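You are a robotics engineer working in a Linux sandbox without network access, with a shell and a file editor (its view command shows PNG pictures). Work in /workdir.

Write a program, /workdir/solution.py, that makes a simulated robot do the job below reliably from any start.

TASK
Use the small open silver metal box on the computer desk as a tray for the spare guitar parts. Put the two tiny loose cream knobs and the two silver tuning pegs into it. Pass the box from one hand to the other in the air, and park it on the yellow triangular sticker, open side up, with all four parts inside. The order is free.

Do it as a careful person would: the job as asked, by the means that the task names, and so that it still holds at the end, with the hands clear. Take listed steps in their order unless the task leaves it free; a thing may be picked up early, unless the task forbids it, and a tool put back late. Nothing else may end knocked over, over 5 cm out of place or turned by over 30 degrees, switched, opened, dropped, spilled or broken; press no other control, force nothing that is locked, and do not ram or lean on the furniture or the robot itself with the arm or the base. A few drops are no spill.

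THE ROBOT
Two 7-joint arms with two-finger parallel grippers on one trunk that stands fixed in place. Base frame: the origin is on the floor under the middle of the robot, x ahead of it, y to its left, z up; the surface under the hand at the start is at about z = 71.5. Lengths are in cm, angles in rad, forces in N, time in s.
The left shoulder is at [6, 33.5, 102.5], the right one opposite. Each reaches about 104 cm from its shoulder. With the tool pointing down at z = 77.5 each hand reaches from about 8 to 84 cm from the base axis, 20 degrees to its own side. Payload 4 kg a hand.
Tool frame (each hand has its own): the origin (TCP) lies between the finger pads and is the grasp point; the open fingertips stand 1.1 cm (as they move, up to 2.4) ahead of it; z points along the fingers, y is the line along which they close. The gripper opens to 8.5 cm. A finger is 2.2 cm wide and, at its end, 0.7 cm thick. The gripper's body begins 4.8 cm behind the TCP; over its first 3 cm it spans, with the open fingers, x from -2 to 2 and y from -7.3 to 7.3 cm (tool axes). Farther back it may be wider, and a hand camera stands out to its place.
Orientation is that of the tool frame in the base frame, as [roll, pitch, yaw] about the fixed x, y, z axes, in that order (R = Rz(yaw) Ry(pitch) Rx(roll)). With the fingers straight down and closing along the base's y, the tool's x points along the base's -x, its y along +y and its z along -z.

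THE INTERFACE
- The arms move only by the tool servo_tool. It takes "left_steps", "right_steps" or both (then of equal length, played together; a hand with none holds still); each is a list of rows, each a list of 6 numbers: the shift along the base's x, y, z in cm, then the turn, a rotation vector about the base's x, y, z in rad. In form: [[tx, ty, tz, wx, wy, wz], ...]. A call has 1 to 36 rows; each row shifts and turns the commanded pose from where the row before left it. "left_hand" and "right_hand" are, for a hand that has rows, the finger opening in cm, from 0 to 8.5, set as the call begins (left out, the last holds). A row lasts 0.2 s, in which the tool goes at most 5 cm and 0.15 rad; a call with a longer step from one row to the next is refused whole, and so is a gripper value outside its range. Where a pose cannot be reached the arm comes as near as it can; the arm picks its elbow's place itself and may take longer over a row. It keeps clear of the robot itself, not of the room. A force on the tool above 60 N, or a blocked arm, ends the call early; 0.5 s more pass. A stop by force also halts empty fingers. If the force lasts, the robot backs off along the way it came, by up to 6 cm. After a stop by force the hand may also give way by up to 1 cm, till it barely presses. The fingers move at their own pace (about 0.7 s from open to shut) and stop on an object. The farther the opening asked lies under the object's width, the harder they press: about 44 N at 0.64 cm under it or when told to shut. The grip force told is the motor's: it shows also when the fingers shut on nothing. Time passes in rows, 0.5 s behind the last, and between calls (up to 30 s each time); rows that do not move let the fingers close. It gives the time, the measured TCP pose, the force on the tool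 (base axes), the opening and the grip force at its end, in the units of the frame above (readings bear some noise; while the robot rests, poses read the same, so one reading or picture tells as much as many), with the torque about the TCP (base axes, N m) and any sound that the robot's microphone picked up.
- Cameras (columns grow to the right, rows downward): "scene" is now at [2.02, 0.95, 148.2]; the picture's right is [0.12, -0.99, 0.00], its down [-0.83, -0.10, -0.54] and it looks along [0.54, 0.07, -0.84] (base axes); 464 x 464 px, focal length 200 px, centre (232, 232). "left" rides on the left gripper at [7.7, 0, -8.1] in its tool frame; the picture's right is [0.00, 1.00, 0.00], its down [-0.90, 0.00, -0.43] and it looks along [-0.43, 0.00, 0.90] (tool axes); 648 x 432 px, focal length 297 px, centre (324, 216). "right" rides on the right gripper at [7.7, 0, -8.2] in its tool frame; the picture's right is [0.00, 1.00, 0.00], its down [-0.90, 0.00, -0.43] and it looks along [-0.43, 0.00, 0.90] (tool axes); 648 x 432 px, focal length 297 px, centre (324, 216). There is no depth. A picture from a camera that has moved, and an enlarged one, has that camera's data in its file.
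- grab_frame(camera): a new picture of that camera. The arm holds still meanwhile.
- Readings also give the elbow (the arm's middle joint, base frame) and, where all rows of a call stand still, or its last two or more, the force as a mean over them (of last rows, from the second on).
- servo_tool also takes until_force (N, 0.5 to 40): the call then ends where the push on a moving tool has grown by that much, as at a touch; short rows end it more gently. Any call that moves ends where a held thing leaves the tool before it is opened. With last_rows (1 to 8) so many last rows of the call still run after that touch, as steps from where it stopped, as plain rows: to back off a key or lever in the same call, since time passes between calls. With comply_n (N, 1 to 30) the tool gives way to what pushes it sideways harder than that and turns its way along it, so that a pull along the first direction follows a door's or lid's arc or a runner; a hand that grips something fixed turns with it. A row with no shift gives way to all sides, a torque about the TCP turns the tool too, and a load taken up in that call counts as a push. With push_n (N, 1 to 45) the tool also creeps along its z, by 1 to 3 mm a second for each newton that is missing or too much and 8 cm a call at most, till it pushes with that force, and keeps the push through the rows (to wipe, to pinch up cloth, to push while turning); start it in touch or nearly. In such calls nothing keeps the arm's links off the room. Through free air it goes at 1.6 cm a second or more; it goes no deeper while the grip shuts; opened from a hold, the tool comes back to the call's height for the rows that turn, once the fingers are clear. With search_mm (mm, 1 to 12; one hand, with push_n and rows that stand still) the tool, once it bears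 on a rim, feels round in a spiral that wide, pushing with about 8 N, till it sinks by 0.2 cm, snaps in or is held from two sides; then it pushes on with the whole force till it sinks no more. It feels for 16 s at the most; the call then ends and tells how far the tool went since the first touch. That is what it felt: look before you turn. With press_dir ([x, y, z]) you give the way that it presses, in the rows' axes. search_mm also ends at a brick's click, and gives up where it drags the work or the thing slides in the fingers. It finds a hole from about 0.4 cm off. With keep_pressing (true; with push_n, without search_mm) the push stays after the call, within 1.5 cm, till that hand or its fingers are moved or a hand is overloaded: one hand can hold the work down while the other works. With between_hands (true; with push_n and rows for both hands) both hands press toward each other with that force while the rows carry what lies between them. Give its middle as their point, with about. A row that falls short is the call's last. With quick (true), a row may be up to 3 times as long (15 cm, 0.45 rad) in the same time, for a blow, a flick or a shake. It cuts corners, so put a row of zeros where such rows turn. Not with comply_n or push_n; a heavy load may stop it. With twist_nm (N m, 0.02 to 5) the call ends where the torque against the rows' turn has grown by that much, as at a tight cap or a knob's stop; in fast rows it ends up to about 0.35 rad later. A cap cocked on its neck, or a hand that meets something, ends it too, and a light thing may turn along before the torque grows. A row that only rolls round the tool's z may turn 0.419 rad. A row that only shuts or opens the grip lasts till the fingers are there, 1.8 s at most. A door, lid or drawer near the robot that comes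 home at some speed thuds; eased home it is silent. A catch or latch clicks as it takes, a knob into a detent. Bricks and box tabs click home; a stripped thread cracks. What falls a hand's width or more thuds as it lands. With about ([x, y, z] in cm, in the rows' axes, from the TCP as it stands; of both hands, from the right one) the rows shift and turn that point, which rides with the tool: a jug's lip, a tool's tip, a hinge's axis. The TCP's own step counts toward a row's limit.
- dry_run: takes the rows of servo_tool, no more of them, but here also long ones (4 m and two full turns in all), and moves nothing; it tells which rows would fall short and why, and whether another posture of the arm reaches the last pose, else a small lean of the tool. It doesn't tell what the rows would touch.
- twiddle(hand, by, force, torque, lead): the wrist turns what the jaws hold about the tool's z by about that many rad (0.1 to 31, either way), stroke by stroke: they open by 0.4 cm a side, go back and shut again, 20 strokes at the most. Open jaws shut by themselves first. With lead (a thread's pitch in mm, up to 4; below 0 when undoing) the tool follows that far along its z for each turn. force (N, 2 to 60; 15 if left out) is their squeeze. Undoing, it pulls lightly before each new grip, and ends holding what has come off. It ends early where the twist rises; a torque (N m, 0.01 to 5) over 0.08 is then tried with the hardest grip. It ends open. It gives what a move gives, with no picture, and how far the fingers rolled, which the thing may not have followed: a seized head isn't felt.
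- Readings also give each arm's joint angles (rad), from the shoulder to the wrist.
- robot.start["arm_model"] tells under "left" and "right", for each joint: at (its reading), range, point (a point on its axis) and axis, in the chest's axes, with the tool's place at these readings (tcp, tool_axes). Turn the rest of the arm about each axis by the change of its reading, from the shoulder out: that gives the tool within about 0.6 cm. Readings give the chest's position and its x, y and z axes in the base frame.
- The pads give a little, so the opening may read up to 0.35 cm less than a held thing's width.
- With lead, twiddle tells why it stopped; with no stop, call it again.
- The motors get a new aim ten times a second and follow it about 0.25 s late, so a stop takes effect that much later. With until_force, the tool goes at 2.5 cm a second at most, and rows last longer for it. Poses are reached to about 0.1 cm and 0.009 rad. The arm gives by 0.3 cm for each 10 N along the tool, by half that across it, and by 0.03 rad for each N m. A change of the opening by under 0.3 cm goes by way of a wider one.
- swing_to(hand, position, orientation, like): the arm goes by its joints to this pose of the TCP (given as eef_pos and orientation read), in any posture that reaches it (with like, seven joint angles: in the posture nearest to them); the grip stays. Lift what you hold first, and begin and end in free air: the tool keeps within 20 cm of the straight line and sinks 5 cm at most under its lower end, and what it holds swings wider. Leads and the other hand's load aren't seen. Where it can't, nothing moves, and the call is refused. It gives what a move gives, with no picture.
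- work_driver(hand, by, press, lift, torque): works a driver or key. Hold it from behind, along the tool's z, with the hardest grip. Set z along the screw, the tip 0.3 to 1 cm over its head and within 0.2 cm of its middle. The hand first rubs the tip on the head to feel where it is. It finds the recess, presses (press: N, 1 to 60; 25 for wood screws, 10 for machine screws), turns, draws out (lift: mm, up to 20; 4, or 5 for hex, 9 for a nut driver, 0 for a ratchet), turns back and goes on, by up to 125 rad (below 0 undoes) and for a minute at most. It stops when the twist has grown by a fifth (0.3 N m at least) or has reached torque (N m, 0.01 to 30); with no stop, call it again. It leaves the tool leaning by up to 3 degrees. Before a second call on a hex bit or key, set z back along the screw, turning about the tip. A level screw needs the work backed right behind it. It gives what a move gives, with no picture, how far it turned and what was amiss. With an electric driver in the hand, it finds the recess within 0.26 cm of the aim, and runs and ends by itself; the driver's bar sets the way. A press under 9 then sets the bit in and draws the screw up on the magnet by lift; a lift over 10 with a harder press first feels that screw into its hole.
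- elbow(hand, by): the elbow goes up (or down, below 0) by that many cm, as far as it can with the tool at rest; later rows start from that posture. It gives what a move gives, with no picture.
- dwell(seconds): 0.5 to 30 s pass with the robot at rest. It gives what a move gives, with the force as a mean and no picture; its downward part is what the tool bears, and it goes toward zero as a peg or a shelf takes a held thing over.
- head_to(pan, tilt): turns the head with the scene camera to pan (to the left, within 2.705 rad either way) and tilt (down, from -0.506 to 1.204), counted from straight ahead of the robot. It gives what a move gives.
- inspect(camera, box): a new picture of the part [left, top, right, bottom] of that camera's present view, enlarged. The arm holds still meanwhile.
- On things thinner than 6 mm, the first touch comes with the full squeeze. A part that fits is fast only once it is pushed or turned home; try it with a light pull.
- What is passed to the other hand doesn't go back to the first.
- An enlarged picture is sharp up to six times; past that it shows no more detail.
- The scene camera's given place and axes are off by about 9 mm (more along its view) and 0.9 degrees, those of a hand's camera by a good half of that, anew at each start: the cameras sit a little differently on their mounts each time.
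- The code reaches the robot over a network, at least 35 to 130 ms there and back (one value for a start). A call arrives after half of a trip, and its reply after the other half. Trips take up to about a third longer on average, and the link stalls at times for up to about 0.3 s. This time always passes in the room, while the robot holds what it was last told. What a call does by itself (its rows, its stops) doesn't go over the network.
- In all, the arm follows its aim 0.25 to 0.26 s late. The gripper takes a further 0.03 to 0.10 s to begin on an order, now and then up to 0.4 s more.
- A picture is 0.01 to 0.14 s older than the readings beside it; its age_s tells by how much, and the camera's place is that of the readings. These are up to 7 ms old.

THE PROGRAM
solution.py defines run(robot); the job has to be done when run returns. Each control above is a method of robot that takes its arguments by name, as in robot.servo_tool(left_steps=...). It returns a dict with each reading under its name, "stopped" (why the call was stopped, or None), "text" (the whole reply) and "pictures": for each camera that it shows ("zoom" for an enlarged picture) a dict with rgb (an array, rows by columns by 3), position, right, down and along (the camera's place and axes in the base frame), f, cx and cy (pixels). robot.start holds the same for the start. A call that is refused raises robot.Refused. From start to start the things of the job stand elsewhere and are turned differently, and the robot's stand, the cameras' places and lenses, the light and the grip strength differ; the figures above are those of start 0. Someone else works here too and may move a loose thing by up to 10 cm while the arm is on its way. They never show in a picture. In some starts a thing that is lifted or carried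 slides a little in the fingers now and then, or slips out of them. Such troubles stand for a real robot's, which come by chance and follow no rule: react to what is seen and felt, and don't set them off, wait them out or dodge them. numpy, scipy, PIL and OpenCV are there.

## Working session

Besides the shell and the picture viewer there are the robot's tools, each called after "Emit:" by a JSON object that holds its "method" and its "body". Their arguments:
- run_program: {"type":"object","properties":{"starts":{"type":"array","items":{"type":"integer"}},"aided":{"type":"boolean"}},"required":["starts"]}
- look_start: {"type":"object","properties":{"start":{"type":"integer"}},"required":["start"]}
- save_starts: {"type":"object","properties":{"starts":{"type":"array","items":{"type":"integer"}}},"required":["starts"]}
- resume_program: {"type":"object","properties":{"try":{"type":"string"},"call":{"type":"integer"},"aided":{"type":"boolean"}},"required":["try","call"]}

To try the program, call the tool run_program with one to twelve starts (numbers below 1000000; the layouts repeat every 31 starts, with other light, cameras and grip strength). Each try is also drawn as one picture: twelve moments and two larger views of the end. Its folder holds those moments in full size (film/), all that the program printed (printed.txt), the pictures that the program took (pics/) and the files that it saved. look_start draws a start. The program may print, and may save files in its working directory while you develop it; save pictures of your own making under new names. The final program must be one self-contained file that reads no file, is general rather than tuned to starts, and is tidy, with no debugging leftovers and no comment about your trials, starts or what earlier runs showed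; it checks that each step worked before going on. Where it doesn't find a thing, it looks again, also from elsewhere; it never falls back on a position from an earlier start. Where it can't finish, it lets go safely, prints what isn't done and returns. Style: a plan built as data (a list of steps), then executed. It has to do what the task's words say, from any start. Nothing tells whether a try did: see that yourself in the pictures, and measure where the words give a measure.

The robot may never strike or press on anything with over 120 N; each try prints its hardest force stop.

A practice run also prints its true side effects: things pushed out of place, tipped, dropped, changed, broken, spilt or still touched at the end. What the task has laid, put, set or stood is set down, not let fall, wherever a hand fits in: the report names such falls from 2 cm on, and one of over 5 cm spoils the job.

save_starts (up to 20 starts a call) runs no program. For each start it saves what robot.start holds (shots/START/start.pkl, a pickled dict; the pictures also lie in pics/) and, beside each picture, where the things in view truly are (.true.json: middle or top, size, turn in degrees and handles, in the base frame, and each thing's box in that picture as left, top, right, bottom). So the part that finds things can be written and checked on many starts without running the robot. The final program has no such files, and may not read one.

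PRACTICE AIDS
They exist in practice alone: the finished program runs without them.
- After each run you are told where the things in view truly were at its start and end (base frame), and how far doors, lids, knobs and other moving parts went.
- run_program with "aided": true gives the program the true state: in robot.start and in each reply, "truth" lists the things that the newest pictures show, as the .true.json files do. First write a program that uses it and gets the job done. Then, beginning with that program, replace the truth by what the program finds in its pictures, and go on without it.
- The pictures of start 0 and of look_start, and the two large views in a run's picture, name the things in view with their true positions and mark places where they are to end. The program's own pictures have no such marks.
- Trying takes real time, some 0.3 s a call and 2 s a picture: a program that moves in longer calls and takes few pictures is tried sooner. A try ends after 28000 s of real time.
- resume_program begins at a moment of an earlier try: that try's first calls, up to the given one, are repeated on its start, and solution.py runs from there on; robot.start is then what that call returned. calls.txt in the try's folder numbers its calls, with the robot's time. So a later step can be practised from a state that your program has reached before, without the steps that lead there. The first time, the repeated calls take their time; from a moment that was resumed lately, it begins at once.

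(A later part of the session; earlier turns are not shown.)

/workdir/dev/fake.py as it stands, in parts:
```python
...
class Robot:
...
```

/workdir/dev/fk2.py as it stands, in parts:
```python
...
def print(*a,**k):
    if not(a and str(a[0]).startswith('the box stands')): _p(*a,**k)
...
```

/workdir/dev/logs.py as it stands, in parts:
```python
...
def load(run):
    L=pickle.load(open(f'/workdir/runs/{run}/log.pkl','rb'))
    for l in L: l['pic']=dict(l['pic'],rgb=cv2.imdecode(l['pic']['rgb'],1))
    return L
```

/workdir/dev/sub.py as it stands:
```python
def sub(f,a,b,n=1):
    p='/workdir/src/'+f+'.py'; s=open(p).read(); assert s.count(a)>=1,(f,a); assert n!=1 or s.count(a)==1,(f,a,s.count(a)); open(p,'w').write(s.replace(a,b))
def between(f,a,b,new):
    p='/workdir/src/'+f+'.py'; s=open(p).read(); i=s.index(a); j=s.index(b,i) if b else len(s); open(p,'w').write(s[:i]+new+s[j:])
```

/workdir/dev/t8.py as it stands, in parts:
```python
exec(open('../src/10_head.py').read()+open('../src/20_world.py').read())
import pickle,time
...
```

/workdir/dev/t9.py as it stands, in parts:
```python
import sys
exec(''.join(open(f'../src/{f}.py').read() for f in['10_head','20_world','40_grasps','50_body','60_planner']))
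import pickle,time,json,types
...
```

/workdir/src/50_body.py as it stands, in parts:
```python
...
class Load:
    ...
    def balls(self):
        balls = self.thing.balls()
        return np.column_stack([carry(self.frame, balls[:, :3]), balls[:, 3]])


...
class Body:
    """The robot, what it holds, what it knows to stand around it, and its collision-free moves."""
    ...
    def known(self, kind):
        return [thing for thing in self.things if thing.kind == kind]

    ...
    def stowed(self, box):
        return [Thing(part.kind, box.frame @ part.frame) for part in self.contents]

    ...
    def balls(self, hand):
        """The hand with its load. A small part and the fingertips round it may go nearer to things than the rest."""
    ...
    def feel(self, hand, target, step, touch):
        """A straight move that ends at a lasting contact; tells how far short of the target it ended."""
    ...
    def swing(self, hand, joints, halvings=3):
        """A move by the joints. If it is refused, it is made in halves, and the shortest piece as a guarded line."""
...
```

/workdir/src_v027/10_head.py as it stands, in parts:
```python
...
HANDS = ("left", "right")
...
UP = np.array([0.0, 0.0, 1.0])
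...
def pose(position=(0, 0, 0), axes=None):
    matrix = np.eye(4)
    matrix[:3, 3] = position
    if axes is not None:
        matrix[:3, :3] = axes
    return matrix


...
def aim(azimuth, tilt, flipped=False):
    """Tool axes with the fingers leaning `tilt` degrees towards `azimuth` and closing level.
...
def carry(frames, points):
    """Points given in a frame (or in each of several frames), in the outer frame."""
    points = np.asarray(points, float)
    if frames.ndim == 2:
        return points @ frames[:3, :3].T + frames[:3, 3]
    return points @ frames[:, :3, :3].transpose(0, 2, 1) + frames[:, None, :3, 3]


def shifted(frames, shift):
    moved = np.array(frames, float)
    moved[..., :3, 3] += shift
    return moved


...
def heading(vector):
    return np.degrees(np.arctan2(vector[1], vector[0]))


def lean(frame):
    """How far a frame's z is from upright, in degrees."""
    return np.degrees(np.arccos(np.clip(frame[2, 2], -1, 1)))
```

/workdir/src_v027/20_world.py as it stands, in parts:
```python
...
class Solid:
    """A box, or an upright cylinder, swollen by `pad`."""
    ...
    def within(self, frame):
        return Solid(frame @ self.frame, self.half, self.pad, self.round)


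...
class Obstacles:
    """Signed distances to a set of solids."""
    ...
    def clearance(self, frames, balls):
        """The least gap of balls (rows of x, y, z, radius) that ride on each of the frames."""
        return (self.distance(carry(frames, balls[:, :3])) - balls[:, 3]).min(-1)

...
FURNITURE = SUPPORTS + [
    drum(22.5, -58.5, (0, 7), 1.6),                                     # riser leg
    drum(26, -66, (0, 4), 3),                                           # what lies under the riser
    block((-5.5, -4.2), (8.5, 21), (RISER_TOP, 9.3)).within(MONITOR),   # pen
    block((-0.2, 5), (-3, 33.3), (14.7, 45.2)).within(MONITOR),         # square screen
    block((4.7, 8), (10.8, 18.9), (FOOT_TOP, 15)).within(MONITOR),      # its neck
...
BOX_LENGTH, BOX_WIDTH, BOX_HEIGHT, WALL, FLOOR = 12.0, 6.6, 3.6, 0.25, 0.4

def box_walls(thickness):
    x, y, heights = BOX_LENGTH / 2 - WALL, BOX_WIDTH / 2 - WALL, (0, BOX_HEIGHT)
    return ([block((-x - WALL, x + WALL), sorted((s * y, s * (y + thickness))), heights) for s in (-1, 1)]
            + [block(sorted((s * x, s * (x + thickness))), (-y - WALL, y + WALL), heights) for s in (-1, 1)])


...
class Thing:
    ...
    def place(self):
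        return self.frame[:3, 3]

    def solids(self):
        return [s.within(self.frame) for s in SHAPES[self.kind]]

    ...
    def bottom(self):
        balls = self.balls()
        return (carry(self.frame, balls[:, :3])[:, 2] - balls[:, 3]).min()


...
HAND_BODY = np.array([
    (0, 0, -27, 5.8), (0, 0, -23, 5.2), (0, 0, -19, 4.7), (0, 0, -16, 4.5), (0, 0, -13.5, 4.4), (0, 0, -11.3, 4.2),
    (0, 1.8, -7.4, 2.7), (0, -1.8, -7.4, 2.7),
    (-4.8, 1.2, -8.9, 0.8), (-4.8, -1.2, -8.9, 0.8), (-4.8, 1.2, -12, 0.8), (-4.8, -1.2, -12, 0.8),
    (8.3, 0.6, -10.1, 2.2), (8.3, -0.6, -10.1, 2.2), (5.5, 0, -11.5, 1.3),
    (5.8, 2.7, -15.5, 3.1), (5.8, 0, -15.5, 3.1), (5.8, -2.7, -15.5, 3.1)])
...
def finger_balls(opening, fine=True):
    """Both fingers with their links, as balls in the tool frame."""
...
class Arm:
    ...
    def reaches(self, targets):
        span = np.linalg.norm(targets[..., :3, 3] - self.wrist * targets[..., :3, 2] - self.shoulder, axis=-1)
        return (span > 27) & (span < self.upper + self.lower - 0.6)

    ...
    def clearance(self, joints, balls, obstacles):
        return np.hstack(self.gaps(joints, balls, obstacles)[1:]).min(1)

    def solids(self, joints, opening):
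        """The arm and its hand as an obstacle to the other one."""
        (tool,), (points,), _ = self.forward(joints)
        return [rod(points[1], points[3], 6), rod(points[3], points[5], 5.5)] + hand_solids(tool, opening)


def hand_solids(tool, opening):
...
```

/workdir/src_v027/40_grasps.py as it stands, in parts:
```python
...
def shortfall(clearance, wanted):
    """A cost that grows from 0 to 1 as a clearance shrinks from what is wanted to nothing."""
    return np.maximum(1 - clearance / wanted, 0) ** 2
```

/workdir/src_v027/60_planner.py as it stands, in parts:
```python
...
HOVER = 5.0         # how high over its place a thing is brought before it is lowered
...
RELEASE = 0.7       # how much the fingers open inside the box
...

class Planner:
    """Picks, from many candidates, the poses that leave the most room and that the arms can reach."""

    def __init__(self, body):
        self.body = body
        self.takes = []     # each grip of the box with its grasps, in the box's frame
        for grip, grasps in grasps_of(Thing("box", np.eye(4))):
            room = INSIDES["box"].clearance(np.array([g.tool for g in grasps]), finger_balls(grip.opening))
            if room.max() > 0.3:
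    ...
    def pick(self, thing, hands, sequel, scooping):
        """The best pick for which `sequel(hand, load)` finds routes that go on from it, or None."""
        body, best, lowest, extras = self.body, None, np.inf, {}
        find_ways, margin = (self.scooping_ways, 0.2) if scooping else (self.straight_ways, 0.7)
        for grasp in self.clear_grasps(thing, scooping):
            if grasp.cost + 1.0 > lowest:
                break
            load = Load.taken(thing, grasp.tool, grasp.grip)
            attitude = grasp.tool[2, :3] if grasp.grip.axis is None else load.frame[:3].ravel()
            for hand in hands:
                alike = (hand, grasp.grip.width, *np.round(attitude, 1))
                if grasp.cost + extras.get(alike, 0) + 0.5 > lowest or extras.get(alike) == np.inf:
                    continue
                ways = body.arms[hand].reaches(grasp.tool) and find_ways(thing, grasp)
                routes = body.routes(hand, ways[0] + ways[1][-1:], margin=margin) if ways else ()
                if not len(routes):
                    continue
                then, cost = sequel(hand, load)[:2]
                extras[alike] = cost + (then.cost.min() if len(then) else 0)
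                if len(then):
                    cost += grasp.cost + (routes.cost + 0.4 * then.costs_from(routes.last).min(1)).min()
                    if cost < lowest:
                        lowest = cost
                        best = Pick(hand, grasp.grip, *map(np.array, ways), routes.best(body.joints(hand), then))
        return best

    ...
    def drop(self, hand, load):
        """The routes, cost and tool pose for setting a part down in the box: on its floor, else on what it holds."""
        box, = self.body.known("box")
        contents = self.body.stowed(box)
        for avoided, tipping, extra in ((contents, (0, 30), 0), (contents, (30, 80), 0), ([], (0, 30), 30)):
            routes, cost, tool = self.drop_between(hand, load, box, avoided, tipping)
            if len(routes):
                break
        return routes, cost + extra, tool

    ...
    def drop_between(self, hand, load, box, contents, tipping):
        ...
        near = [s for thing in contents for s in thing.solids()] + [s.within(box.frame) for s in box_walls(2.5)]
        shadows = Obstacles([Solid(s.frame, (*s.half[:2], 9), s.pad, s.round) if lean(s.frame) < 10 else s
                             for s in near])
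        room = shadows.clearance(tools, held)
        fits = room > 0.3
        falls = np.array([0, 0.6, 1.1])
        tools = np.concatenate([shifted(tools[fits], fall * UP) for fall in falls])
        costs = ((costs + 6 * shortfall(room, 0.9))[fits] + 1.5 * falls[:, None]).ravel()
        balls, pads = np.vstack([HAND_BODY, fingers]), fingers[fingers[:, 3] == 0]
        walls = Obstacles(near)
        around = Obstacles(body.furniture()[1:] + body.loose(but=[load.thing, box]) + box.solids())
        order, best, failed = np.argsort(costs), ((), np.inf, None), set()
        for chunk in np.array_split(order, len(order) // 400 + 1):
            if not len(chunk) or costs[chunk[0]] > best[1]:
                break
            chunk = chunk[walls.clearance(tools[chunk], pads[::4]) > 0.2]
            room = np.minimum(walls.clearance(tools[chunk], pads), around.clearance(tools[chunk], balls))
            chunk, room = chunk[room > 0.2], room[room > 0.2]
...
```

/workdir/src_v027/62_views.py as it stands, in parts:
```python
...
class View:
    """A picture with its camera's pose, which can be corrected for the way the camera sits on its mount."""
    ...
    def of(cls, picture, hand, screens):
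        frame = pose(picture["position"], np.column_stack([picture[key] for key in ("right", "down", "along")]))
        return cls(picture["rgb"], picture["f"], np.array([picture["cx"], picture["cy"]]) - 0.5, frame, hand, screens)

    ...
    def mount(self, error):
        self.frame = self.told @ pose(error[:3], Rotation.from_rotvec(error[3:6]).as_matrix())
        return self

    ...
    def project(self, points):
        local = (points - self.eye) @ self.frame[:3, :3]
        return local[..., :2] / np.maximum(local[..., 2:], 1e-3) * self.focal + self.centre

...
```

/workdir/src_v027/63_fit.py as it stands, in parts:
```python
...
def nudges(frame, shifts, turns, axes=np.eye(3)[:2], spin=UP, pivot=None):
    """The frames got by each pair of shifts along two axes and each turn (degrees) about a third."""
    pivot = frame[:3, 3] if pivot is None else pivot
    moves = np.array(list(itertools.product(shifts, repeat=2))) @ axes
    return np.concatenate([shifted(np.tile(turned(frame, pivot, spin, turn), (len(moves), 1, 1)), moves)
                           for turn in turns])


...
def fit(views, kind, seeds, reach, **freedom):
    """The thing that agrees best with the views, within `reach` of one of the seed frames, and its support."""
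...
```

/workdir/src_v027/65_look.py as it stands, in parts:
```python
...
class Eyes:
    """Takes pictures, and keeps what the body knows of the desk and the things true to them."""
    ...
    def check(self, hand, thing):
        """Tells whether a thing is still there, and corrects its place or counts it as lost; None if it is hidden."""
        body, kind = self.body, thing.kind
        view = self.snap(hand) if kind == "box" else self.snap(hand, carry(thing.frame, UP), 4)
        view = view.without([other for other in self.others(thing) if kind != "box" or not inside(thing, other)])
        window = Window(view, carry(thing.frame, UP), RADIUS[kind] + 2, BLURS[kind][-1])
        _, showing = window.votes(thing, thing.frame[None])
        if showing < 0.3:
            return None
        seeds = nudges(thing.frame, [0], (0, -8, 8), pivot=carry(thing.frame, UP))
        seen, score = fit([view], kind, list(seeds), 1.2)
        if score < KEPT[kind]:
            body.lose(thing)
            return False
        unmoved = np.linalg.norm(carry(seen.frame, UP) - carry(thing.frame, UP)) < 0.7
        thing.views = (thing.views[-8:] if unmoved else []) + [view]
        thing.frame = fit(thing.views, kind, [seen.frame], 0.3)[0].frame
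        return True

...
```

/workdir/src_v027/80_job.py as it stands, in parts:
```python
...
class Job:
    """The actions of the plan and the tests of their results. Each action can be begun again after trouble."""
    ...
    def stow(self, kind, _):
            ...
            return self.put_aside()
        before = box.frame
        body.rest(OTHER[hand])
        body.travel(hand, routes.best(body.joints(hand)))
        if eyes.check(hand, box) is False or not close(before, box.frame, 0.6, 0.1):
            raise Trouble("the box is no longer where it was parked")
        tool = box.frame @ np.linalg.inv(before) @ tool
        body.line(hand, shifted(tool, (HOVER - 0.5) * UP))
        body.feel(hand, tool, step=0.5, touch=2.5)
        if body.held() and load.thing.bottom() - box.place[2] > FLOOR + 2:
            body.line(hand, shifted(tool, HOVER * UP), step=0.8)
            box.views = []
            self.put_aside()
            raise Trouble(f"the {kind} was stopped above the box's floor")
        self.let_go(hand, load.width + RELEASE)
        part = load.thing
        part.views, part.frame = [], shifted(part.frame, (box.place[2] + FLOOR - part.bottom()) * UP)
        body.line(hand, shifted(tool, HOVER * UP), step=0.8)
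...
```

View /tmp/m.png

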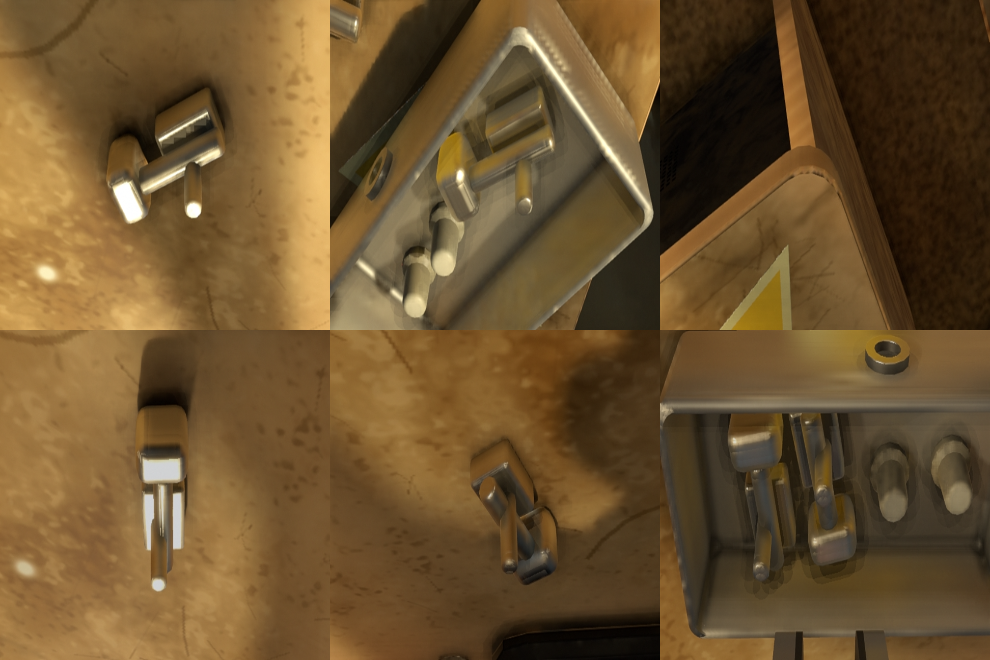

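```bash
cd /workdir; grep -l "log.pkl" dev/*.py | tr '\n' ' '; cat dev/rp.py 2>/dev/null | head -30; sed -n '1,/^def fit(/p' src/63_fit.py; grep -n "^KEPT\|^SURE\|^SEEN\|^[A-Z_, ]* = " src/65_look.py
```

```text
dev/ds2.py dev/k2.py dev/k6.py dev/lib.py dev/lib0.py dev/logs.py dev/t1.py dev/t2.py dev/t25.py dev/t3.py dev/t42.py dev/t49.py dev/trace.py # ---------------------------------------------------------------- fitting outlines to pictures

def box_rim(z, corner=0.6):
    return np.array([(*(np.sign(way) * (BOX_LENGTH / 2 - corner, BOX_WIDTH / 2 - corner) + corner * way), z)
                     for way in ring(20) @ about_z(9)[:2, :2]])


# Each kind's outline is that of convex clouds of points, swollen by a radius.
CLOUDS = {kind: [(outline_points(solid), solid.pad) for solid in solids] for kind, solids in SHAPES.items()}
CLOUDS["box"] = [(box_rim(BOX_HEIGHT - 0.05), 0), (np.vstack([box_rim(0.2), box_rim(BOX_HEIGHT - 0.05)]), 0)]
INSIDES = {kind: Obstacles(solids) for kind, solids in SHAPES.items()}


def contour(thing, eye, step):
    """Points along the outlines of a thing that an eye sees, and their outward normals, in the thing's frame."""
    eye = carry(np.linalg.inv(thing.frame), eye)
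    ahead = unit(UP - eye)
    right = unit(np.cross(ahead, (0.31, 0.53, 0.79)))
    across = np.array([right, np.cross(ahead, right)])
    points, normals = [], []
    for cloud, radius in CLOUDS[thing.kind]:
        if radius:
            cloud = (cloud[:, None] + radius * ring(12) @ across).reshape(-1, 3)
        flat = (cloud - eye) @ across.T / ((cloud - eye) @ ahead)[:, None] * np.linalg.norm(eye)
        hull = cv2.convexHull(flat.astype(np.float32), returnPoints=False)[:, 0]
        hull = np.r_[hull, hull[0]]
        marks = np.r_[0, np.cumsum(np.linalg.norm(np.diff(flat[hull], axis=0), axis=1))]
        even = np.arange(step / 2, marks[-1], step)
        points.append(np.column_stack([np.interp(even, marks, column) for column in cloud[hull].T]))
        normals.append(unit(np.cross(np.diff(cloud[hull], axis=0)[np.searchsorted(marks, even) - 1], points[-1] - eye)))
    points, normals = np.vstack(points), np.vstack(normals)
    sight = points[:, None] + np.array([0.1, 0.35, 0.7, 1.1, 1.6])[:, None] * unit(eye - points)[:, None]
    seen = INSIDES[thing.kind].distance(sight).min(1) > -0.1
    return points[seen], normals[seen]


class Window(View):
    """The surroundings of a place in a view, with the slope of paleness and the direction of edges at one blur."""

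    def __init__(self, view, place, radius, blur):
        pixel, ahead = blur / 1.5, unit(place - view.eye)
        right = unit(np.cross(view.frame[:3, 1], ahead))
        down = np.cross(ahead, right)
        steps = np.arange(-radius, radius, pixel)
        points = place + steps[:, None] * right + steps[:, None, None] * down
        rgb = view.sample(blurred(view.rgb.astype(np.float32), max(0.4 * pixel * view.scale(place), 0.3)), points)
        super().__init__(rgb, np.linalg.norm(place - view.eye) / pixel, np.full(2, radius / pixel),
                         pose(view.eye, np.column_stack([right, down, ahead])))
        self.wood, self.blur = view.wood, blur
        few = cv2.resize(points, (22, 22))
        self.clear = cv2.resize(np.float32(view.shows(few + 2.5 * unit(view.eye - few))), rgb.shape[:2])
        self.clear *= view.sample(view.mask, points)
        fall_y, fall_x = np.gradient(-3.8 * blurred(self.paleness(), 1.5))
        dy, dx = np.gradient(self.logs(0.7), axis=(0, 1))
        energy = blurred((dx * dx + dy * dy).mean(2), 1) + 0.04 ** 2
        ways = [blurred(part.mean(2), 1) / energy for part in (dx * dx - dy * dy, 2 * dx * dy)]
        self.features = np.dstack([fall_x, fall_y, *[blurred(way, 0.8) for way in ways]]).astype(np.float32)

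    def votes(self, thing, frames):
        """The support that this window gives to each of some frames near the thing's, and how much of it shows."""
        points, normals = contour(thing, self.eye, max(1.5 * self.blur, 0.3 if thing.kind == "box" else 0.12))
        at = carry(thing.frame, points)
        x, y = unit(self.project(carry(thing.frame, points + 0.01 * normals)) - self.project(at)).T
        clear = (self.sample(self.clear, at[None])[0] > 0.9) & self.frames(at, 1)
        weights = np.column_stack([x, y, x * x - y * y, 2 * x * y]) * clear[:, None] / len(points)
        return np.einsum("fpc,pc->f", self.sample(self.features, carry(frames, points)), weights), clear.mean()


def support(windows, thing, frames, enough):
    """How well each frame agrees with the pictures: about 0 by chance and 1 for a sharp, pale outline.

    It is less where the shares of the outline that show add up to less than `enough`.
    """
    votes, shares = zip(*[window.votes(thing, frames) for window in windows])
    return np.sum(votes, 0) / max(sum(shares), enough)


def nudges(frame, shifts, turns, axes=np.eye(3)[:2], spin=UP, pivot=None):
    """The frames got by each pair of shifts along two axes and each turn (degrees) about a third."""
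    pivot = frame[:3, 3] if pivot is None else pivot
    moves = np.array(list(itertools.product(shifts, repeat=2))) @ axes
    return np.concatenate([shifted(np.tile(turned(frame, pivot, spin, turn), (len(moves), 1, 1)), moves)
                           for turn in turns])


RADIUS = {"box": 7.2, "peg": 2.7, "knob": 1.4}
BLURS = {"box": (0.5, 0.22, 0.1), "peg": (0.25, 0.12, 0.06), "knob": (0.2, 0.1, 0.05)}


def fit(views, kind, seeds, reach, **freedom):
4:STRIP_LOOKS = [
10:RISER_LOOKS = [("right", (28, -68, 9), 0, 10, 24), ("right", (29, -73, 10), -30, 15, 22)]
11:WIDE_LOOKS = [
15:OVERVIEWS = [(114, 0.0, 1.0), (120, 0.3, 0.85), (126, -0.3, 0.85)]      # height of the hands, pan and tilt of the head
18:SURE = {"box": 0.8, "knob": 0.9, "peg": 0.48}       # to be taken as found where it was not expected
19:LIKELY = {"box": 0.6, "knob": 0.62, "peg": 0.33}    # to be worth a closer look
20:KEPT = {"box": 0.45, "knob": 0.42, "peg": 0.27}     # to count as still there
21:SEEN_INSIDE = 0.3                                   # against the box's metal
22:SEEN_HELD = 0.65                                    # as the box in a hand
```

```bash
cd /workdir; cat dev/lib.py; ls runs | tr '\n' ' ' | cut -c1-300; ls runs/023_start125 runs/027_start144
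```

```text
import numpy as np, pickle, time, os
from scipy.spatial.transform import Rotation as Rot
def aim(az, tilt):
    a,t=np.radians(az),np.radians(tilt)
    z=np.array([np.sin(t)*np.cos(a),np.sin(t)*np.sin(a),-np.cos(t)]); y=np.array([-np.sin(a),np.cos(a),0])
    return np.column_stack([np.cross(y,z),y,z])
class Bot:
    def __init__(s,robot):
        s.r=robot; s.st=robot.start; s.log=[]
    def pose(s,h):
        return np.array(s.st[h+'_eef_pos'],float), Rot.from_euler('xyz',s.st[h+'_orientation']).as_matrix()
    def call(s,name,**k):
        o=getattr(s.r,name)(**k)
        if 'left_eef_pos' in o: s.st=o
        if o.get('stopped'): print('STOPPED',name,o['stopped'])
        return o
    def move(s,h,p,R=None,step=3.,turn=.12,**k):
        p0,R0=s.pose(h); R=R0 if R is None else R
        d=np.array(p)-p0; w=Rot.from_matrix(R@R0.T).as_rotvec()
        n=int(max(np.linalg.norm(d)/step,np.linalg.norm(w)/turn))+1
        while n>0 and True:
            m=min(n,36); rows=[list(np.r_[d,w]/n)]*m
            o=s.call('servo_tool',**{h+'_steps':rows},**k)
            if o.get('stopped'): break
            d=d*(1-m/n); w=w*(1-m/n); n-=m
        p1,R1=s.pose(h)
        print(h,'->',np.round(p,1),'err',np.round(p1-p,2),round(Rot.from_matrix(R@R1.T).magnitude(),3),'elb',s.st[h+'_elbow'],'q',s.st[h+'_joint angles'])
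        return o
    def snap(s,cam,tag,box=None):
        o=s.call('grab_frame',camera=cam) if box is None else s.call('inspect',camera=cam,box=box)
        p=o['pictures'][cam if box is None else 'zoom']
        s.log.append(dict(tag=tag,cam=cam,pic=p,st={k:v for k,v in s.st.items() if k not in('pictures','text')}))
        return o
    def save(s,name='log.pkl'):
        pickle.dump(s.log,open(name,'wb'))
class Arm:
    def __init__(self, start, hand):
        m=start['arm_model'][hand]
        C=np.array(start['chest axes']).T; c=np.array(start['chest position'])
        self.at=np.array(m['at']); self.lo,self.hi=np.array(m['range']).T
        self.pt=np.array(m['point'])@C.T+c; ax=np.array(m['axis'])@C.T; self.ax=ax/np.linalg.norm(ax,axis=1)[:,None]
        self.tcp=C@np.array(m['tcp'])+c; self.R=C@np.array(m['tool_axes']).T
        self.K=np.array([np.cross(np.eye(3),a) for a in self.ax]); self.K2=self.K@self.K
    def fk(self,q):
        q=np.atleast_2d(q); n=len(q); d=q-self.at
        R=np.broadcast_to(np.eye(3),(n,3,3)); t=np.zeros((n,3)); P=np.empty((n,7,3)); A=np.empty((n,7,3))
        for j in range(7):
            P[:,j]=R@self.pt[j]+t; A[:,j]=R@self.ax[j]
            R=R@(np.eye(3)+np.sin(d[:,j])[:,None,None]*self.K[j]+(1-np.cos(d[:,j]))[:,None,None]*self.K2[j])
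            t=P[:,j]-R@self.pt[j]
        return R@self.tcp+t,R@self.R,P,A
    def ik(self,p,R,q,it=40,margin=.05):
        q=np.array(np.atleast_2d(q),float)
        for _ in range(it):
            p1,R1,P,A=self.fk(q)
            e=np.concatenate([(p-p1)/30,Rot.from_matrix(R@R1.transpose(0,2,1)).as_rotvec()],1)
            J=np.concatenate([np.cross(A,p1[:,None]-P)/30,A],2).transpose(0,2,1)
            dq=(J.transpose(0,2,1)@np.linalg.solve(J@J.transpose(0,2,1)+1e-3*np.eye(6),e[...,None]))[...,0]
            dq*=np.minimum(1,.4/(np.abs(dq).max(1)+1e-9))[:,None]
            q=np.clip(q+dq,self.lo+margin,self.hi-margin)
        return q,np.linalg.norm(e,axis=1)
003_start0 004_start0 005_start0 006_start1 006_start2 006_start3 006_start5 007_start1 007_start10 007_start16 007_start24 007_start3 007_start4 008_start16 009_start31 009_start33 009_start36 009_start37 009_start38 009_start39 009_start40 009_start42 009_start43 009_start44 009_start45 009_start5
runs/023_start125:
calls.txt
film.png
log.pkl
printed.txt
solution.py
trace.txt

runs/027_start144:
calls.txt
film
film.png
log.pkl
pics
printed.txt
solution.py
trace.txt
```

```bash
cd /workdir; cat dev/logs.py; sed -n '/^class Eyes/,/def check(/p' src/65_look.py
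```

```text
import pickle,cv2,numpy as np,glob
def load(run):
    L=pickle.load(open(f'/workdir/runs/{run}/log.pkl','rb'))
    for l in L: l['pic']=dict(l['pic'],rgb=cv2.imdecode(l['pic']['rgb'],1))
    return L
class Eyes:
    """Takes pictures, and keeps what the body knows of the desk and the things true to them."""

    def __init__(self, body):
        self.body = body
        self.mounts = dict.fromkeys(HANDS, np.zeros(6))
        self.woods = dict.fromkeys(HANDS, 0.9)
        self.latest = {}        # each hand's last whole picture

    # Pictures.

    def screens(self):
        body = self.body
        hands = [s for hand in HANDS for s in hand_solids(body.tool(hand), body.opening(hand))]
        return None if body.desk is None else Obstacles([s.within(body.desk) for s in FURNITURE[1:]] + hands)

    def snap(self, hand, target=None, radius=None):
        """A picture of a hand's camera; an enlarged one where a target is given."""
        body = self.body
        body.held()
        if target is None:
            picture = self.latest[hand] = body.call("grab_frame", camera=hand)["pictures"][hand]
        else:
            whole = View.of(self.latest[hand], hand, None)
            whole.told = body.tool(hand) @ CAMERA
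            size = np.array(whole.mount(self.mounts[hand]).rgb.shape[1::-1])
            half = size / size[1] * np.clip(radius * whole.scale(target), size[1] / 10, size[1] / 2)
            middle = np.clip(whole.project(target), half, size - half)
            box = np.r_[middle - half, middle + half].round().astype(int).tolist()
            picture = body.call("inspect", camera=hand, box=box)["pictures"]["zoom"]
        view = View.of(picture, hand, self.screens()).mount(self.mounts[hand])
        view.wood = self.woods[hand]
        return view

    def look(self, hand, target, azimuth, tilt, distance):
        """Goes to look at a place in the desk frame, with the given hand or else the other one, an empty one first.

        Gives a list of the one view, or of none if it can't be had.
        """
        body = self.body
        for hand in sorted((hand, OTHER[hand]), key=lambda either: bool(body.loads[either])):
            body.rest(OTHER[hand])
            posture = viewpoint(body, hand, carry(body.desk, target), azimuth, tilt, distance)
            if posture is not None:
                body.travel(hand, posture)
                if not body.loads[hand]:
                    body.fingers(hand, 8.5)
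                return [self.snap(hand).without(body.held())]
        return []

    def look_from(self, looks):
        return [view for look in looks for view in self.look(*look)]

    def looks_at(self, place, distance, spread=30):
        """Two looks at a place from different sides, by the hand that is nearer."""
        target = carry(np.linalg.inv(self.body.desk), place)
        target = ground([np.clip(target, (4, -80, 0), (32, -4, 0))])[0]
        hand = "left" if target[1] > -32 else "right"
        return [(hand, target, spread, 0, distance), (hand, target, -spread, 10, distance)]

    def others(self, thing):
        return [other for other in self.body.things if other is not thing]

    # The desk.

    def find_desk(self):
        body = self.body
        views = [View.of(picture, camera, None) for camera, picture in body.robot.start["pictures"].items()]
        for height, pan, tilt in OVERVIEWS:
            for hand in HANDS:
                body.line(hand, shifted(body.tool(hand), max(height - body.tool(hand)[2, 3], 0) * UP), step=3)
            body.call("head_to", pan=pan, tilt=tilt)
            views += [View.of(body.call("grab_frame", camera="scene")["pictures"]["scene"], "scene", None)]
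            views += [self.snap(hand) for hand in HANDS]
            desk, _ = locate_desk(views, pose((45, 45, DESK_HEIGHT)), *WIDE_SEARCH)
            desk, clearness = locate_desk([view for view in views if view.hand in HANDS], desk, *ROUGH_SEARCH)
            if clearness > 0.35:
                body.desk, body.doubt = desk, 1.5
                for view in views[-2:]:
                    view.screens = self.screens()
                return views[-2:]
        raise Trouble("the desk was not found")

    def survey(self):
        """Finds the desk, sets both hand cameras on its grain, and finds the sticker and the things."""
        body = self.body
        views = self.find_desk() if body.desk is None else []
        views += self.look_from(STRIP_LOOKS)
        heights = []
        for hand in HANDS:
            own = [view for view in views if view.hand == hand]
            self.mounts[hand], height = calibrate(own, body.desk)
            heights.append(height)
            grid = plane_grid(body.desk, (1, 16), (-70, -1), 0, 1.0)
            self.woods[hand] = float(np.nanmedian(mosaic(own, [view.warmth() for view in own], grid)))
            for view in own:
                view.wood = self.woods[hand]
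        desk = shifted(body.desk, (np.mean(heights) - body.desk[2, 3]) * UP)
        for search in (ROUGH_SEARCH, FINE_SEARCH):
            desk, clearness = locate_desk(views, desk, *search)
        if clearness < 0.35:
            raise Trouble("the desk's edges are not where they seemed to be")
        body.desk, body.doubt, body.things = desk, 0.0, []
        riser = self.look_from(RISER_LOOKS)
        for kind, seen in (("box", views), ("knob", riser), ("knob", riser), ("peg", views), ("peg", views)):
            spots = [spot for spot in self.spots(kind, seen) if kind == "knob" or spot[2] < desk[2, 3] + 0.5]
            score, thing = self.pick_out(kind, seen, spots, RESTS[kind][:1])
            if score > LIKELY[kind]:
                body.things.append(thing)
        looks = iter(WIDE_LOOKS)
        while (sticker := locate_sticker([view.without(body.things) for view in views], desk)) is None:
            look = next(looks, None)
            if look is None:
                raise Trouble("the sticker was not found")
            views += self.look(*look)
        body.sticker = sticker

    # The things.

    def spots(self, kind, views, around=None, reach=np.inf):
        """The pale spots in the views, within reach of a place, that are not things known already."""
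        spots = pale_spots([view.without(self.body.things) for view in views], self.body.desk, kind) if views else ()
        return [spot for spot in spots if around is None or np.linalg.norm((spot - around)[:2]) < reach]

    def pick_out(self, kind, views, spots, rests, zoom=False):
        """The support for the likeliest new thing at one of the first few spots, and that thing.

        With `zoom` the camera of the last view also takes an enlarged picture of each spot.
        """
        body, found = self.body, [(0, None)]
        views = [view.without(body.things) for view in views]
        for spot in spots[:5]:
            seen = list(views)
            if zoom and kind != "box" and views[-1].shows(np.array([spot + UP]))[0]:
                seen.append(self.snap(views[-1].hand, spot + UP, 4).without(body.things))
            thing, score = max((fit(seen, kind, resting(kind, place, some), SPOT_ERRORS[kind])
                                for place in footings(body.desk, spot) for some in (rests[:1], rests[1:]) if some),
                               key=lambda entry: entry[1])
            thing.views = seen
            doubts = sum(np.linalg.norm(thing.place - missed.place) < 1 for missed in body.missing(kind))
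            found.append((score * 0.93 ** doubts, thing))
            if found[-1][0] > SURE[kind]:
                break
        return max(found, key=lambda entry: entry[0])

    def pick_out_near(self, kind, views, place, reach):
        """The same for a thing that lies anyhow within reach of a place. A likely one is looked at from nearer."""
        score, thing = self.pick_out(kind, views, self.spots(kind, views, place, reach), RESTS[kind], zoom=True)
        if LIKELY[kind] < score < SURE[kind]:
            middle = carry(thing.frame, UP)
            spot = middle + (thing.bottom() - middle[2]) * UP
            nearer = self.look_from(self.looks_at(spot, 26 if kind == "box" else 20, spread=50))
            if len(nearer) == 2:
                spots = [spot, *self.spots(kind, nearer, spot, RADIUS[kind] + 1)]
                return self.pick_out(kind, nearer, spots, RESTS[kind], zoom=True)
        return score, thing

    def pick_out_inside(self, kind, box):
        """Looks into the box for a part that has fallen in, and tells whether there is one."""
        body = self.body
        views = [self.snap(view.hand, box.place + UP, 7).without(self.others(box) + body.stowed(box))
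                 for look in self.looks_at(box.place, 22) for view in self.look(*look)]
        found = [fit(views, kind, resting(kind, carry(box.frame, (x, y, FLOOR)), RESTS[kind]), 1.3)
                 for x in (-3.8, -1.3, 1.3, 3.8) for y in (-1.1, 1.1)]
        part, score = max(found, key=lambda entry: entry[1] * inside(box, entry[0]))
        if score < SEEN_INSIDE or not inside(box, part):
            return False
        body.things.append(part)
        body.stow(part, box)
        return True

    def search(self, kind):
        """Looks for a missing thing round its last places, then all over the desk. Gives None if it lies in the box."""
        body, missed = self.body, self.body.missing(kind)[:2]
        looks = STRIP_LOOKS[4:] + RISER_LOOKS + WIDE_LOOKS + STRIP_LOOKS[:4]
        rounds = [(looks[i:i + 2], carry(body.desk, looks[i][1]), np.inf) for i in range(0, len(looks), 2)]
        if missed:
            rounds.sort(key=lambda entry: np.linalg.norm(entry[1] - missed[0].place))
            rounds = [(self.looks_at(thing.place, 30), thing.place, STRAY + 2) for thing in missed] + rounds
        for hand in HANDS:
            body.rise(hand, 10)
        found = []
        for number, (pair, place, reach) in enumerate(rounds):
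            found.append(self.pick_out_near(kind, self.look_from(pair), place, reach))
            if found[-1][0] > SURE[kind]:
                break
            for box in body.known("box") if missed and number == len(missed) - 1 else ():
                if np.linalg.norm((missed[0].place - box.place)[:2]) < STRAY and self.pick_out_inside(kind, box):
                    return None
        score, thing = max(found, key=lambda entry: entry[0])
        if score < LIKELY[kind]:
            raise NotFound(f"the {kind} was not found")
        if kind == "box" and missed and thing.frame[:3, 0] @ missed[0].frame[:3, 0] < 0:
            thing.frame = thing.frame @ pose(axes=about_z(180))
        body.things.append(thing)
        return thing

    def find(self, kind):
        """The box, or the next part of a kind to be taken; None if that turns out to lie in the box."""
        thing = max(self.body.known(kind), key=lambda thing: thing.place[1], default=None)
        return thing if thing and (thing.views or self.confirm(thing)) else self.search(kind)

    def check(self, hand, thing):
```

```bash
cd /workdir/dev; cat > rp.py <<'EOF'
import glob,pickle,json,sys
for f in sorted(glob.glob('/workdir/src/[1-6]*.py')): exec(compile(open(f).read(),f,'exec'))
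np.set_printoptions(precision=2,suppress=True,linewidth=170)
def zooms(run):
    D=pickle.load(open(f'{run}/log.pkl','rb')); Z=[l for l in D['log'] if l['zoom']]; P=sorted(glob.glob(f'{run}/pics/*_zoom.png')); assert len(Z)==len(P)
    for l,p in zip(Z,P):
        T=l['told']; pic=dict(rgb=cv2.imread(p)[...,::-1].copy(),position=T[:3,3],right=T[:3,0],down=T[:3,1],along=T[:3,2],f=l['focal'],cx=l['centre'][0],cy=l['centre'][1])
        st=l['st']; hands=[s for h in HANDS for s in hand_solids(pose(st[h+'_eef_pos'],Rotation.from_euler('xyz',st[h+'_orientation']).as_matrix()),st[h+'_width'])]
        v=View.of(pic,l['cam'],Obstacles([s.within(D['desk']) for s in FURNITURE[1:]]+hands)); v.centre=l['centre']; v=v.mount(D['mounts'][l['cam']]); v.wood=D['woods'][l['cam']]
        yield l,v,D['desk']
EOF
cat > /tmp/t.py <<'EOF'
exec(open('/workdir/dev/rp.py').read())
for run in sorted(glob.glob('/workdir/runs/027*')):
    for l,v,desk in zooms(run):
        if l['tag']!='check': continue
        k,F=min(l['things'],key=lambda t:np.linalg.norm(v.project(carry(t[1],UP))-np.array(v.rgb.shape[1::-1])/2))
        if k!='peg': continue
        seeds=list(nudges(F,[0],(0,-8,8),pivot=carry(F,UP))); a,sa=fit([v],k,seeds,1.2); b,sb=fit([v],k,[F],0.0)
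        print(run[-3:],l['n'],f'{sa:.2f} {np.linalg.norm(a.place-F[:3,3]):.2f} | {sb:.2f} {np.linalg.norm(b.place-F[:3,3]):.2f}',end=' ;; ')
    print()
EOF
OMP_NUM_THREADS=1 python3 /tmp/t.py
```

```text
137 155 0.86 0.13 | 0.86 0.12 ;; 137 174 0.75 0.06 | 0.75 0.05 ;; 
138 160 0.80 0.04 | 0.80 0.06 ;; 138 179 0.78 0.05 | 0.78 0.05 ;; 
139 162 0.80 0.04 | 0.80 0.03 ;; 139 182 0.76 0.10 | 0.76 0.10 ;; 
140 153 0.78 0.04 | 0.78 0.04 ;; 140 172 0.50 0.15 | 0.50 0.16 ;; 
141 154 0.83 0.06 | 0.83 0.06 ;; 141 173 0.85 0.04 | 0.85 0.05 ;; 
142 147 0.83 0.04 | 0.82 0.05 ;; 142 163 0.56 0.16 | 0.56 0.18 ;; 
143 161 0.87 0.02 | 0.87 0.02 ;; 143 174 0.83 0.19 | 0.83 0.18 ;; 143 208 0.85 0.04 | 0.85 0.05 ;; 143 235 0.83 0.09 | 0.83 0.09 ;; 143 242 0.76 0.12 | 0.75 0.11 ;; 143 264 0.84 0.42 | 0.84 0.42 ;; 143 273 0.35 2.09 | 0.56 0.01 ;; 143 275 0.47 0.15 | 0.46 0.15 ;; 
144 163 0.72 0.02 | 0.72 0.01 ;; 144 181 0.40 1.20 | 0.71 0.03 ;; 144 186 0.48 1.52 | 0.20 0.73 ;; 144 191 0.42 1.25 | 0.71 0.06 ;; 144 196 0.51 1.29 | 0.36 0.86 ;; 144 201 0.42 1.55 | 0.72 0.08 ;; 144 206 0.50 1.55 | 0.18 0.73 ;; 144 211 0.41 1.20 | 0.71 0.01 ;; 144 216 0.50 1.24 | 0.37 0.81 ;; 144 218 0.52 0.17 | 0.52 0.15 ;; 144 249 0.66 0.16 | 0.66 0.16 ;; 
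145 157 0.66 0.02 | 0.66 0.02 ;; 145 177 0.62 0.13 | 0.62 0.13 ;; 
146 159 0.72 0.07 | 0.72 0.05 ;; 146 177 0.74 0.11 | 0.74 0.11 ;; 
147 154 0.85 0.07 | 0.85 0.07 ;; 147 175 0.36 0.31 | 0.40 0.21 ;; 
148 166 0.80 0.43 | 0.80 0.43 ;; 148 187 0.56 0.04 | 0.56 0.03 ;; 
```

```bash
cd /workdir; cat > /tmp/e.py <<'EOF'
exec(open('/workdir/dev/sub.py').read())
sub('65_look','''        seen, score = fit([view], kind, list(seeds), 1.2)
''','''        seen, score = max(fit([view], kind, [thing.frame], 0), fit([view], kind, list(seeds), 1.2),
                          key=lambda entry: entry[1])
''')
between('60_planner','''        contents = self.body.stowed(box)
        for avoided''','''        balls, pads = np.vstack([HAND_BODY''','''        for height, tipping in itertools.product((0.1, 1.4, 2.2), ((0, 30), (30, 80))):
            routes, cost, tool = self.drop_between(hand, load, box, *self.drop_poses(hand, load, box, height, tipping))
            if len(routes):
                break
        return routes, cost + 15 * height, tool

    def drop_poses(self, hand, load, box, height, tipping):
        """Tool poses that hold a part at a height over the box's floor, tipped within a range, and their costs.

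        Knobs are packed towards the far end of the box and pegs towards the near one, so that the next one fits too.
        """
        held, fingers = load.balls(), finger_balls(load.width + RELEASE)
        natural = np.degrees(np.arccos(np.clip(-load.up[2], -1, 1)))
        outward = np.sign(box.frame[:3, 0] @ (box.place - self.body.arms["right"].shoulder))
        end = outward if load.thing.kind == "knob" else -outward
        first = all(part.kind != load.thing.kind for part in self.body.contents)
        spots = np.array([(x, y, FLOOR + height) for x in np.arange(-4.5, 4.6, 0.3) for y in (-1.2, -0.5, 0, 0.5, 1.2)])
        tools, costs = [np.empty((0, 4, 4))], [np.empty(0)]
        for azimuth, tilt, flipped in itertools.product(range(0, 360, 15), {round(natural), 0, 15, 28, 40}, (0, 1)):
            axes = aim(azimuth, tilt, flipped)
            points = held[:, :3] @ axes.T
            low, high = (points - held[:, 3:]).min(0), (points + held[:, 3:]).max(0)
            origin = -(low + high) / 2
            origin[2] = -min(low[2], (fingers[:, :3] @ axes.T)[:, 2].min() - 0.1)
            tipped = np.degrees(np.arccos(np.clip(axes[2] @ load.up, -1, 1)))
            reached = self.body.arms[hand].reaches(box.frame @ pose(origin + HOVER * UP, axes))
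            if tipping[0] <= tipped < tipping[1] and tilt < 60 and reached:
                spared = end * spots[:, 0] - (high[0] - low[0]) / 2
                tools.append(box.frame @ shifted(np.tile(pose(origin, axes), (len(spots), 1, 1)), spots))
                costs.append((tipped / 15) ** 2 + 0.5 * (4 - spared) + 5 * first * np.maximum(1.9 - spared, 0))
        return np.concatenate(tools), np.concatenate(costs)

    def drop_between(self, hand, load, box, tools, costs):
        """The best of those poses at which the part and the fingers fit between the walls and the contents."""
        body = self.body
        held, fingers = load.balls(), finger_balls(load.width + RELEASE)
        near = [s for thing in body.stowed(box) for s in thing.solids()] + [s.within(box.frame) for s in box_walls(2.5)]
        shadows = Obstacles([Solid(shifted(s.frame, -2 * UP), (*s.half[:2], s.half[2] + 2), s.pad, s.round)
                             if lean(s.frame) < 10 else s for s in near]
                            + [s.within(shifted(box.frame, BOX_HEIGHT * UP)) for s in box_walls(2.5)])
        room = shadows.clearance(tools, held)
        fits = room > 0.3
        falls = np.array([0, 0.6, 1.1])
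        tools = np.concatenate([shifted(tools[fits], fall * UP) for fall in falls])
        costs = ((costs + 6 * shortfall(room, 0.9))[fits] + 1.5 * falls[:, None]).ravel()
''')
EOF
python3 /tmp/e.py; cat /tmp/all1 | tail -n +9
```

```text
8 b1.3 b0.2 k2.8 k4.3 p0.1 p0.5 | sum 9.2 clr1.3 n139 cpu92
```

```bash
cd /workdir; pkill -f fk2.py; cat > /tmp/e.py <<'EOF'
exec(open('/workdir/dev/sub.py').read())
between('60_planner','''        near = [s for thing in body.stowed(box)''','''        falls = np.array''','''        contents = [s for thing in body.stowed(box) for s in thing.solids()]
        shadows = Obstacles([Solid(shifted(s.frame, -2 * UP), (*s.half[:2], s.half[2] + 2), s.pad, s.round)
                             if lean(s.frame) < 10 else s for s in contents]
                            + [s.within(box.frame) for s in box_walls(2.5, 9)])
        room = shadows.clearance(tools, held)
        room[room > 0.3] = shadows.clearance(tools[room > 0.3], filled(held))
        fits = room > 0.3
''')
sub('60_planner','walls = Obstacles(near)','walls = Obstacles(contents + [s.within(box.frame) for s in box_walls(2.5)])')
sub('20_world','def box_walls(thickness):','def box_walls(thickness, height=BOX_HEIGHT):')
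sub('20_world','WALL, (0, BOX_HEIGHT)\n','WALL, (0, height)\n')
sub('60_planner','''class Planner:''','''def filled(balls):
    """The balls, with more of them in between."""
    middles = ((balls[:, None] + balls) / 2).reshape(-1, 4)
    return np.vstack([balls, middles[np.unique(np.round(middles[:, :3] / 0.7), axis=0, return_index=True)[1]]])


class Planner:''')
sub('60_planner','''            attitude = grasp.tool[2, :3] if grasp.grip.axis is None else load.frame[:3].ravel()
''','''            crosswise = round(2 * load.frame[1, 0] ** 2) * (thing.kind == "peg")
            attitude = (*grasp.tool[2, :3], crosswise) if grasp.grip.axis is None else load.frame[:3].ravel()
''')
sub('80_job','''        body.feel(hand, tool, step=0.5, touch=2.5)
        if body.held() and load.thing.bottom()''','''        short = body.feel(hand, tool, step=0.5, touch=2.5)
        if short > 0.5 and body.held() and load.thing.bottom()''')
EOF
python3 /tmp/e.py; cd dev; cat > pk.py <<'EOF'
"""packing check: no travel; -r = far peg first"""
exec(open('fk2.py').read().split("if __name__")[0])
Body.travel=lambda s,h,g:s.swing(h,g); VB=False; Robot.set=_set; Job.let_go=_lg
if '-r' in sys.argv: Eyes.find=lambda s,k:(min if k=='peg' else max)(s.body.known(k),key=lambda t:t.place[1])
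for n in [int(a) for a in sys.argv[1:] if a[0]!='-']:
    T0=time.process_time(); r=Robot(n); run(r)
    print(n,' '.join(f'{p.kind[0]}({p.place[0]:.1f},{p.place[1]:.1f})'+(f'y{heading(p.frame[:3,0])%180:.0f}' if p.kind=='peg' else '')+f'l{lean(p.frame):.0f}' for p in r.body.contents),f'n{r.n} cpu{time.process_time()-T0:.0f}',flush=True)
EOF
export OMP_NUM_THREADS=1; python3 pk.py -r $(seq 0 2 30) > /tmp/d1 2>&1 & python3 pk.py $(seq 1 2 29) > /tmp/d2 2>&1; wait; cat /tmp/d1 /tmp/d2
```

```text
Still running in the background as job /tmp/bash_jobs.1000/9841f1874c55 (pid 2620).
```

```bash
cat /tmp/d1 /tmp/d2
```

```text
0 k(3.9,0.0)l8 k(1.8,0.0)l0 p(-3.9,-0.0)y90l2 p(-1.2,-0.0)y87l0 n73 cpu42
2 k(-3.9,-0.0)l8 k(-1.8,-0.0)l0 p(3.7,0.1)y88l5 p(0.6,-0.0)y99l0 n73 cpu56
4 k(-3.9,0.0)l0 k(-1.5,0.0)l0 p(3.3,0.0)y101l0 p(0.9,0.1)y98l8 n87 cpu58
6 k(3.9,0.0)l8 k(1.8,0.0)l0 p(-3.9,0.1)y85l5 p(-0.9,0.0)y88l0 n74 cpu32
8 k(-3.9,-0.0)l8 k(-1.8,0.0)l0 p(3.3,0.0)y103l0 p(0.6,-0.0)y97l0 n74 cpu48
10 k(3.9,0.0)l8 k(1.8,0.0)l0 p(-3.0,0.0)y88l0 p(-0.5,0.2)y86l10 n72 cpu59
12 k(-3.9,-0.0)l8 k(-1.8,0.0)l0 p(3.3,0.0)y97l0 p(0.6,-0.0)y100l0 n72 cpu55
14 k(-3.9,-0.0)l8 k(-1.8,0.0)l0 p(4.1,0.1)y90l12 p(0.9,-0.0)y104l0 n74 cpu49
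16 k(3.9,0.0)l2 k(1.5,0.0)l0 p(-3.3,-0.0)y103l0 p(-0.6,0.0)y97l0 n75 cpu42
18 k(3.9,0.0)l8 k(1.8,-0.0)l0 p(-3.3,-0.0)y95l0 p(-0.6,0.0)y94l0 n73 cpu73
20 k(3.9,0.0)l8 k(1.8,-0.0)l0 p(-3.3,-0.0)y102l0 p(-0.6,0.0)y98l0 n75 cpu40
1 k(3.9,0.0)l8 k(1.8,-0.0)l0 p(-3.3,0.0)y72l0 p(-0.4,0.1)y81l12 n74 cpu45
3 k(3.9,0.0)l8 k(1.8,-0.0)l0 p(-3.3,-0.0)y89l0 p(-0.6,-0.0)y86l0 n75 cpu35
5 k(-3.9,-0.0)l8 k(-1.8,0.0)l0 p(3.3,-0.0)y80l0 p(0.6,0.1)y91l5 n75 cpu37
7 k(-3.9,-0.0)l8 k(-1.8,-0.0)l0 p(3.3,0.0)y104l0 p(0.5,0.1)y98l5 n76 cpu40
9 k(3.9,0.0)l8 k(1.8,-0.0)l0 p(-3.0,-0.1)y89l5 p(-0.5,0.1)y87l5 n75 cpu41
11 k(3.9,0.0)l8 k(1.8,-0.0)l0 p(-3.3,-0.0)y97l0 p(-0.6,0.0)y91l0 n75 cpu43
13 k(-3.9,-0.0)l8 k(-1.8,-0.0)l0 p(3.3,0.0)y89l0 p(0.6,0.1)y85l5 n74 cpu49
15 k(-3.9,-0.0)l8 k(-1.8,-0.0)l0 p(3.3,0.0)y108l0 p(0.5,0.1)y98l5 n74 cpu57
17 k(3.9,0.0)l8 k(1.8,-0.0)l0 p(-3.3,0.0)y71l0 p(-0.6,0.1)y71l7 n76 cpu53
19 k(3.9,0.0)l8 k(1.8,-0.0)l0 p(-3.3,0.0)y79l0 p(-0.6,0.1)y85l5 n79 cpu42
21 k(3.9,0.0)l8 k(1.8,-0.0)l0 p(-3.3,0.0)y78l0 p(-0.6,-0.0)y79l0 n75 cpu45
23 k(3.9,0.0)l8 k(1.8,-0.0)l0 p(-3.3,0.0)y73l0 p(-0.7,-0.1)y77l8 n77 cpu53
```

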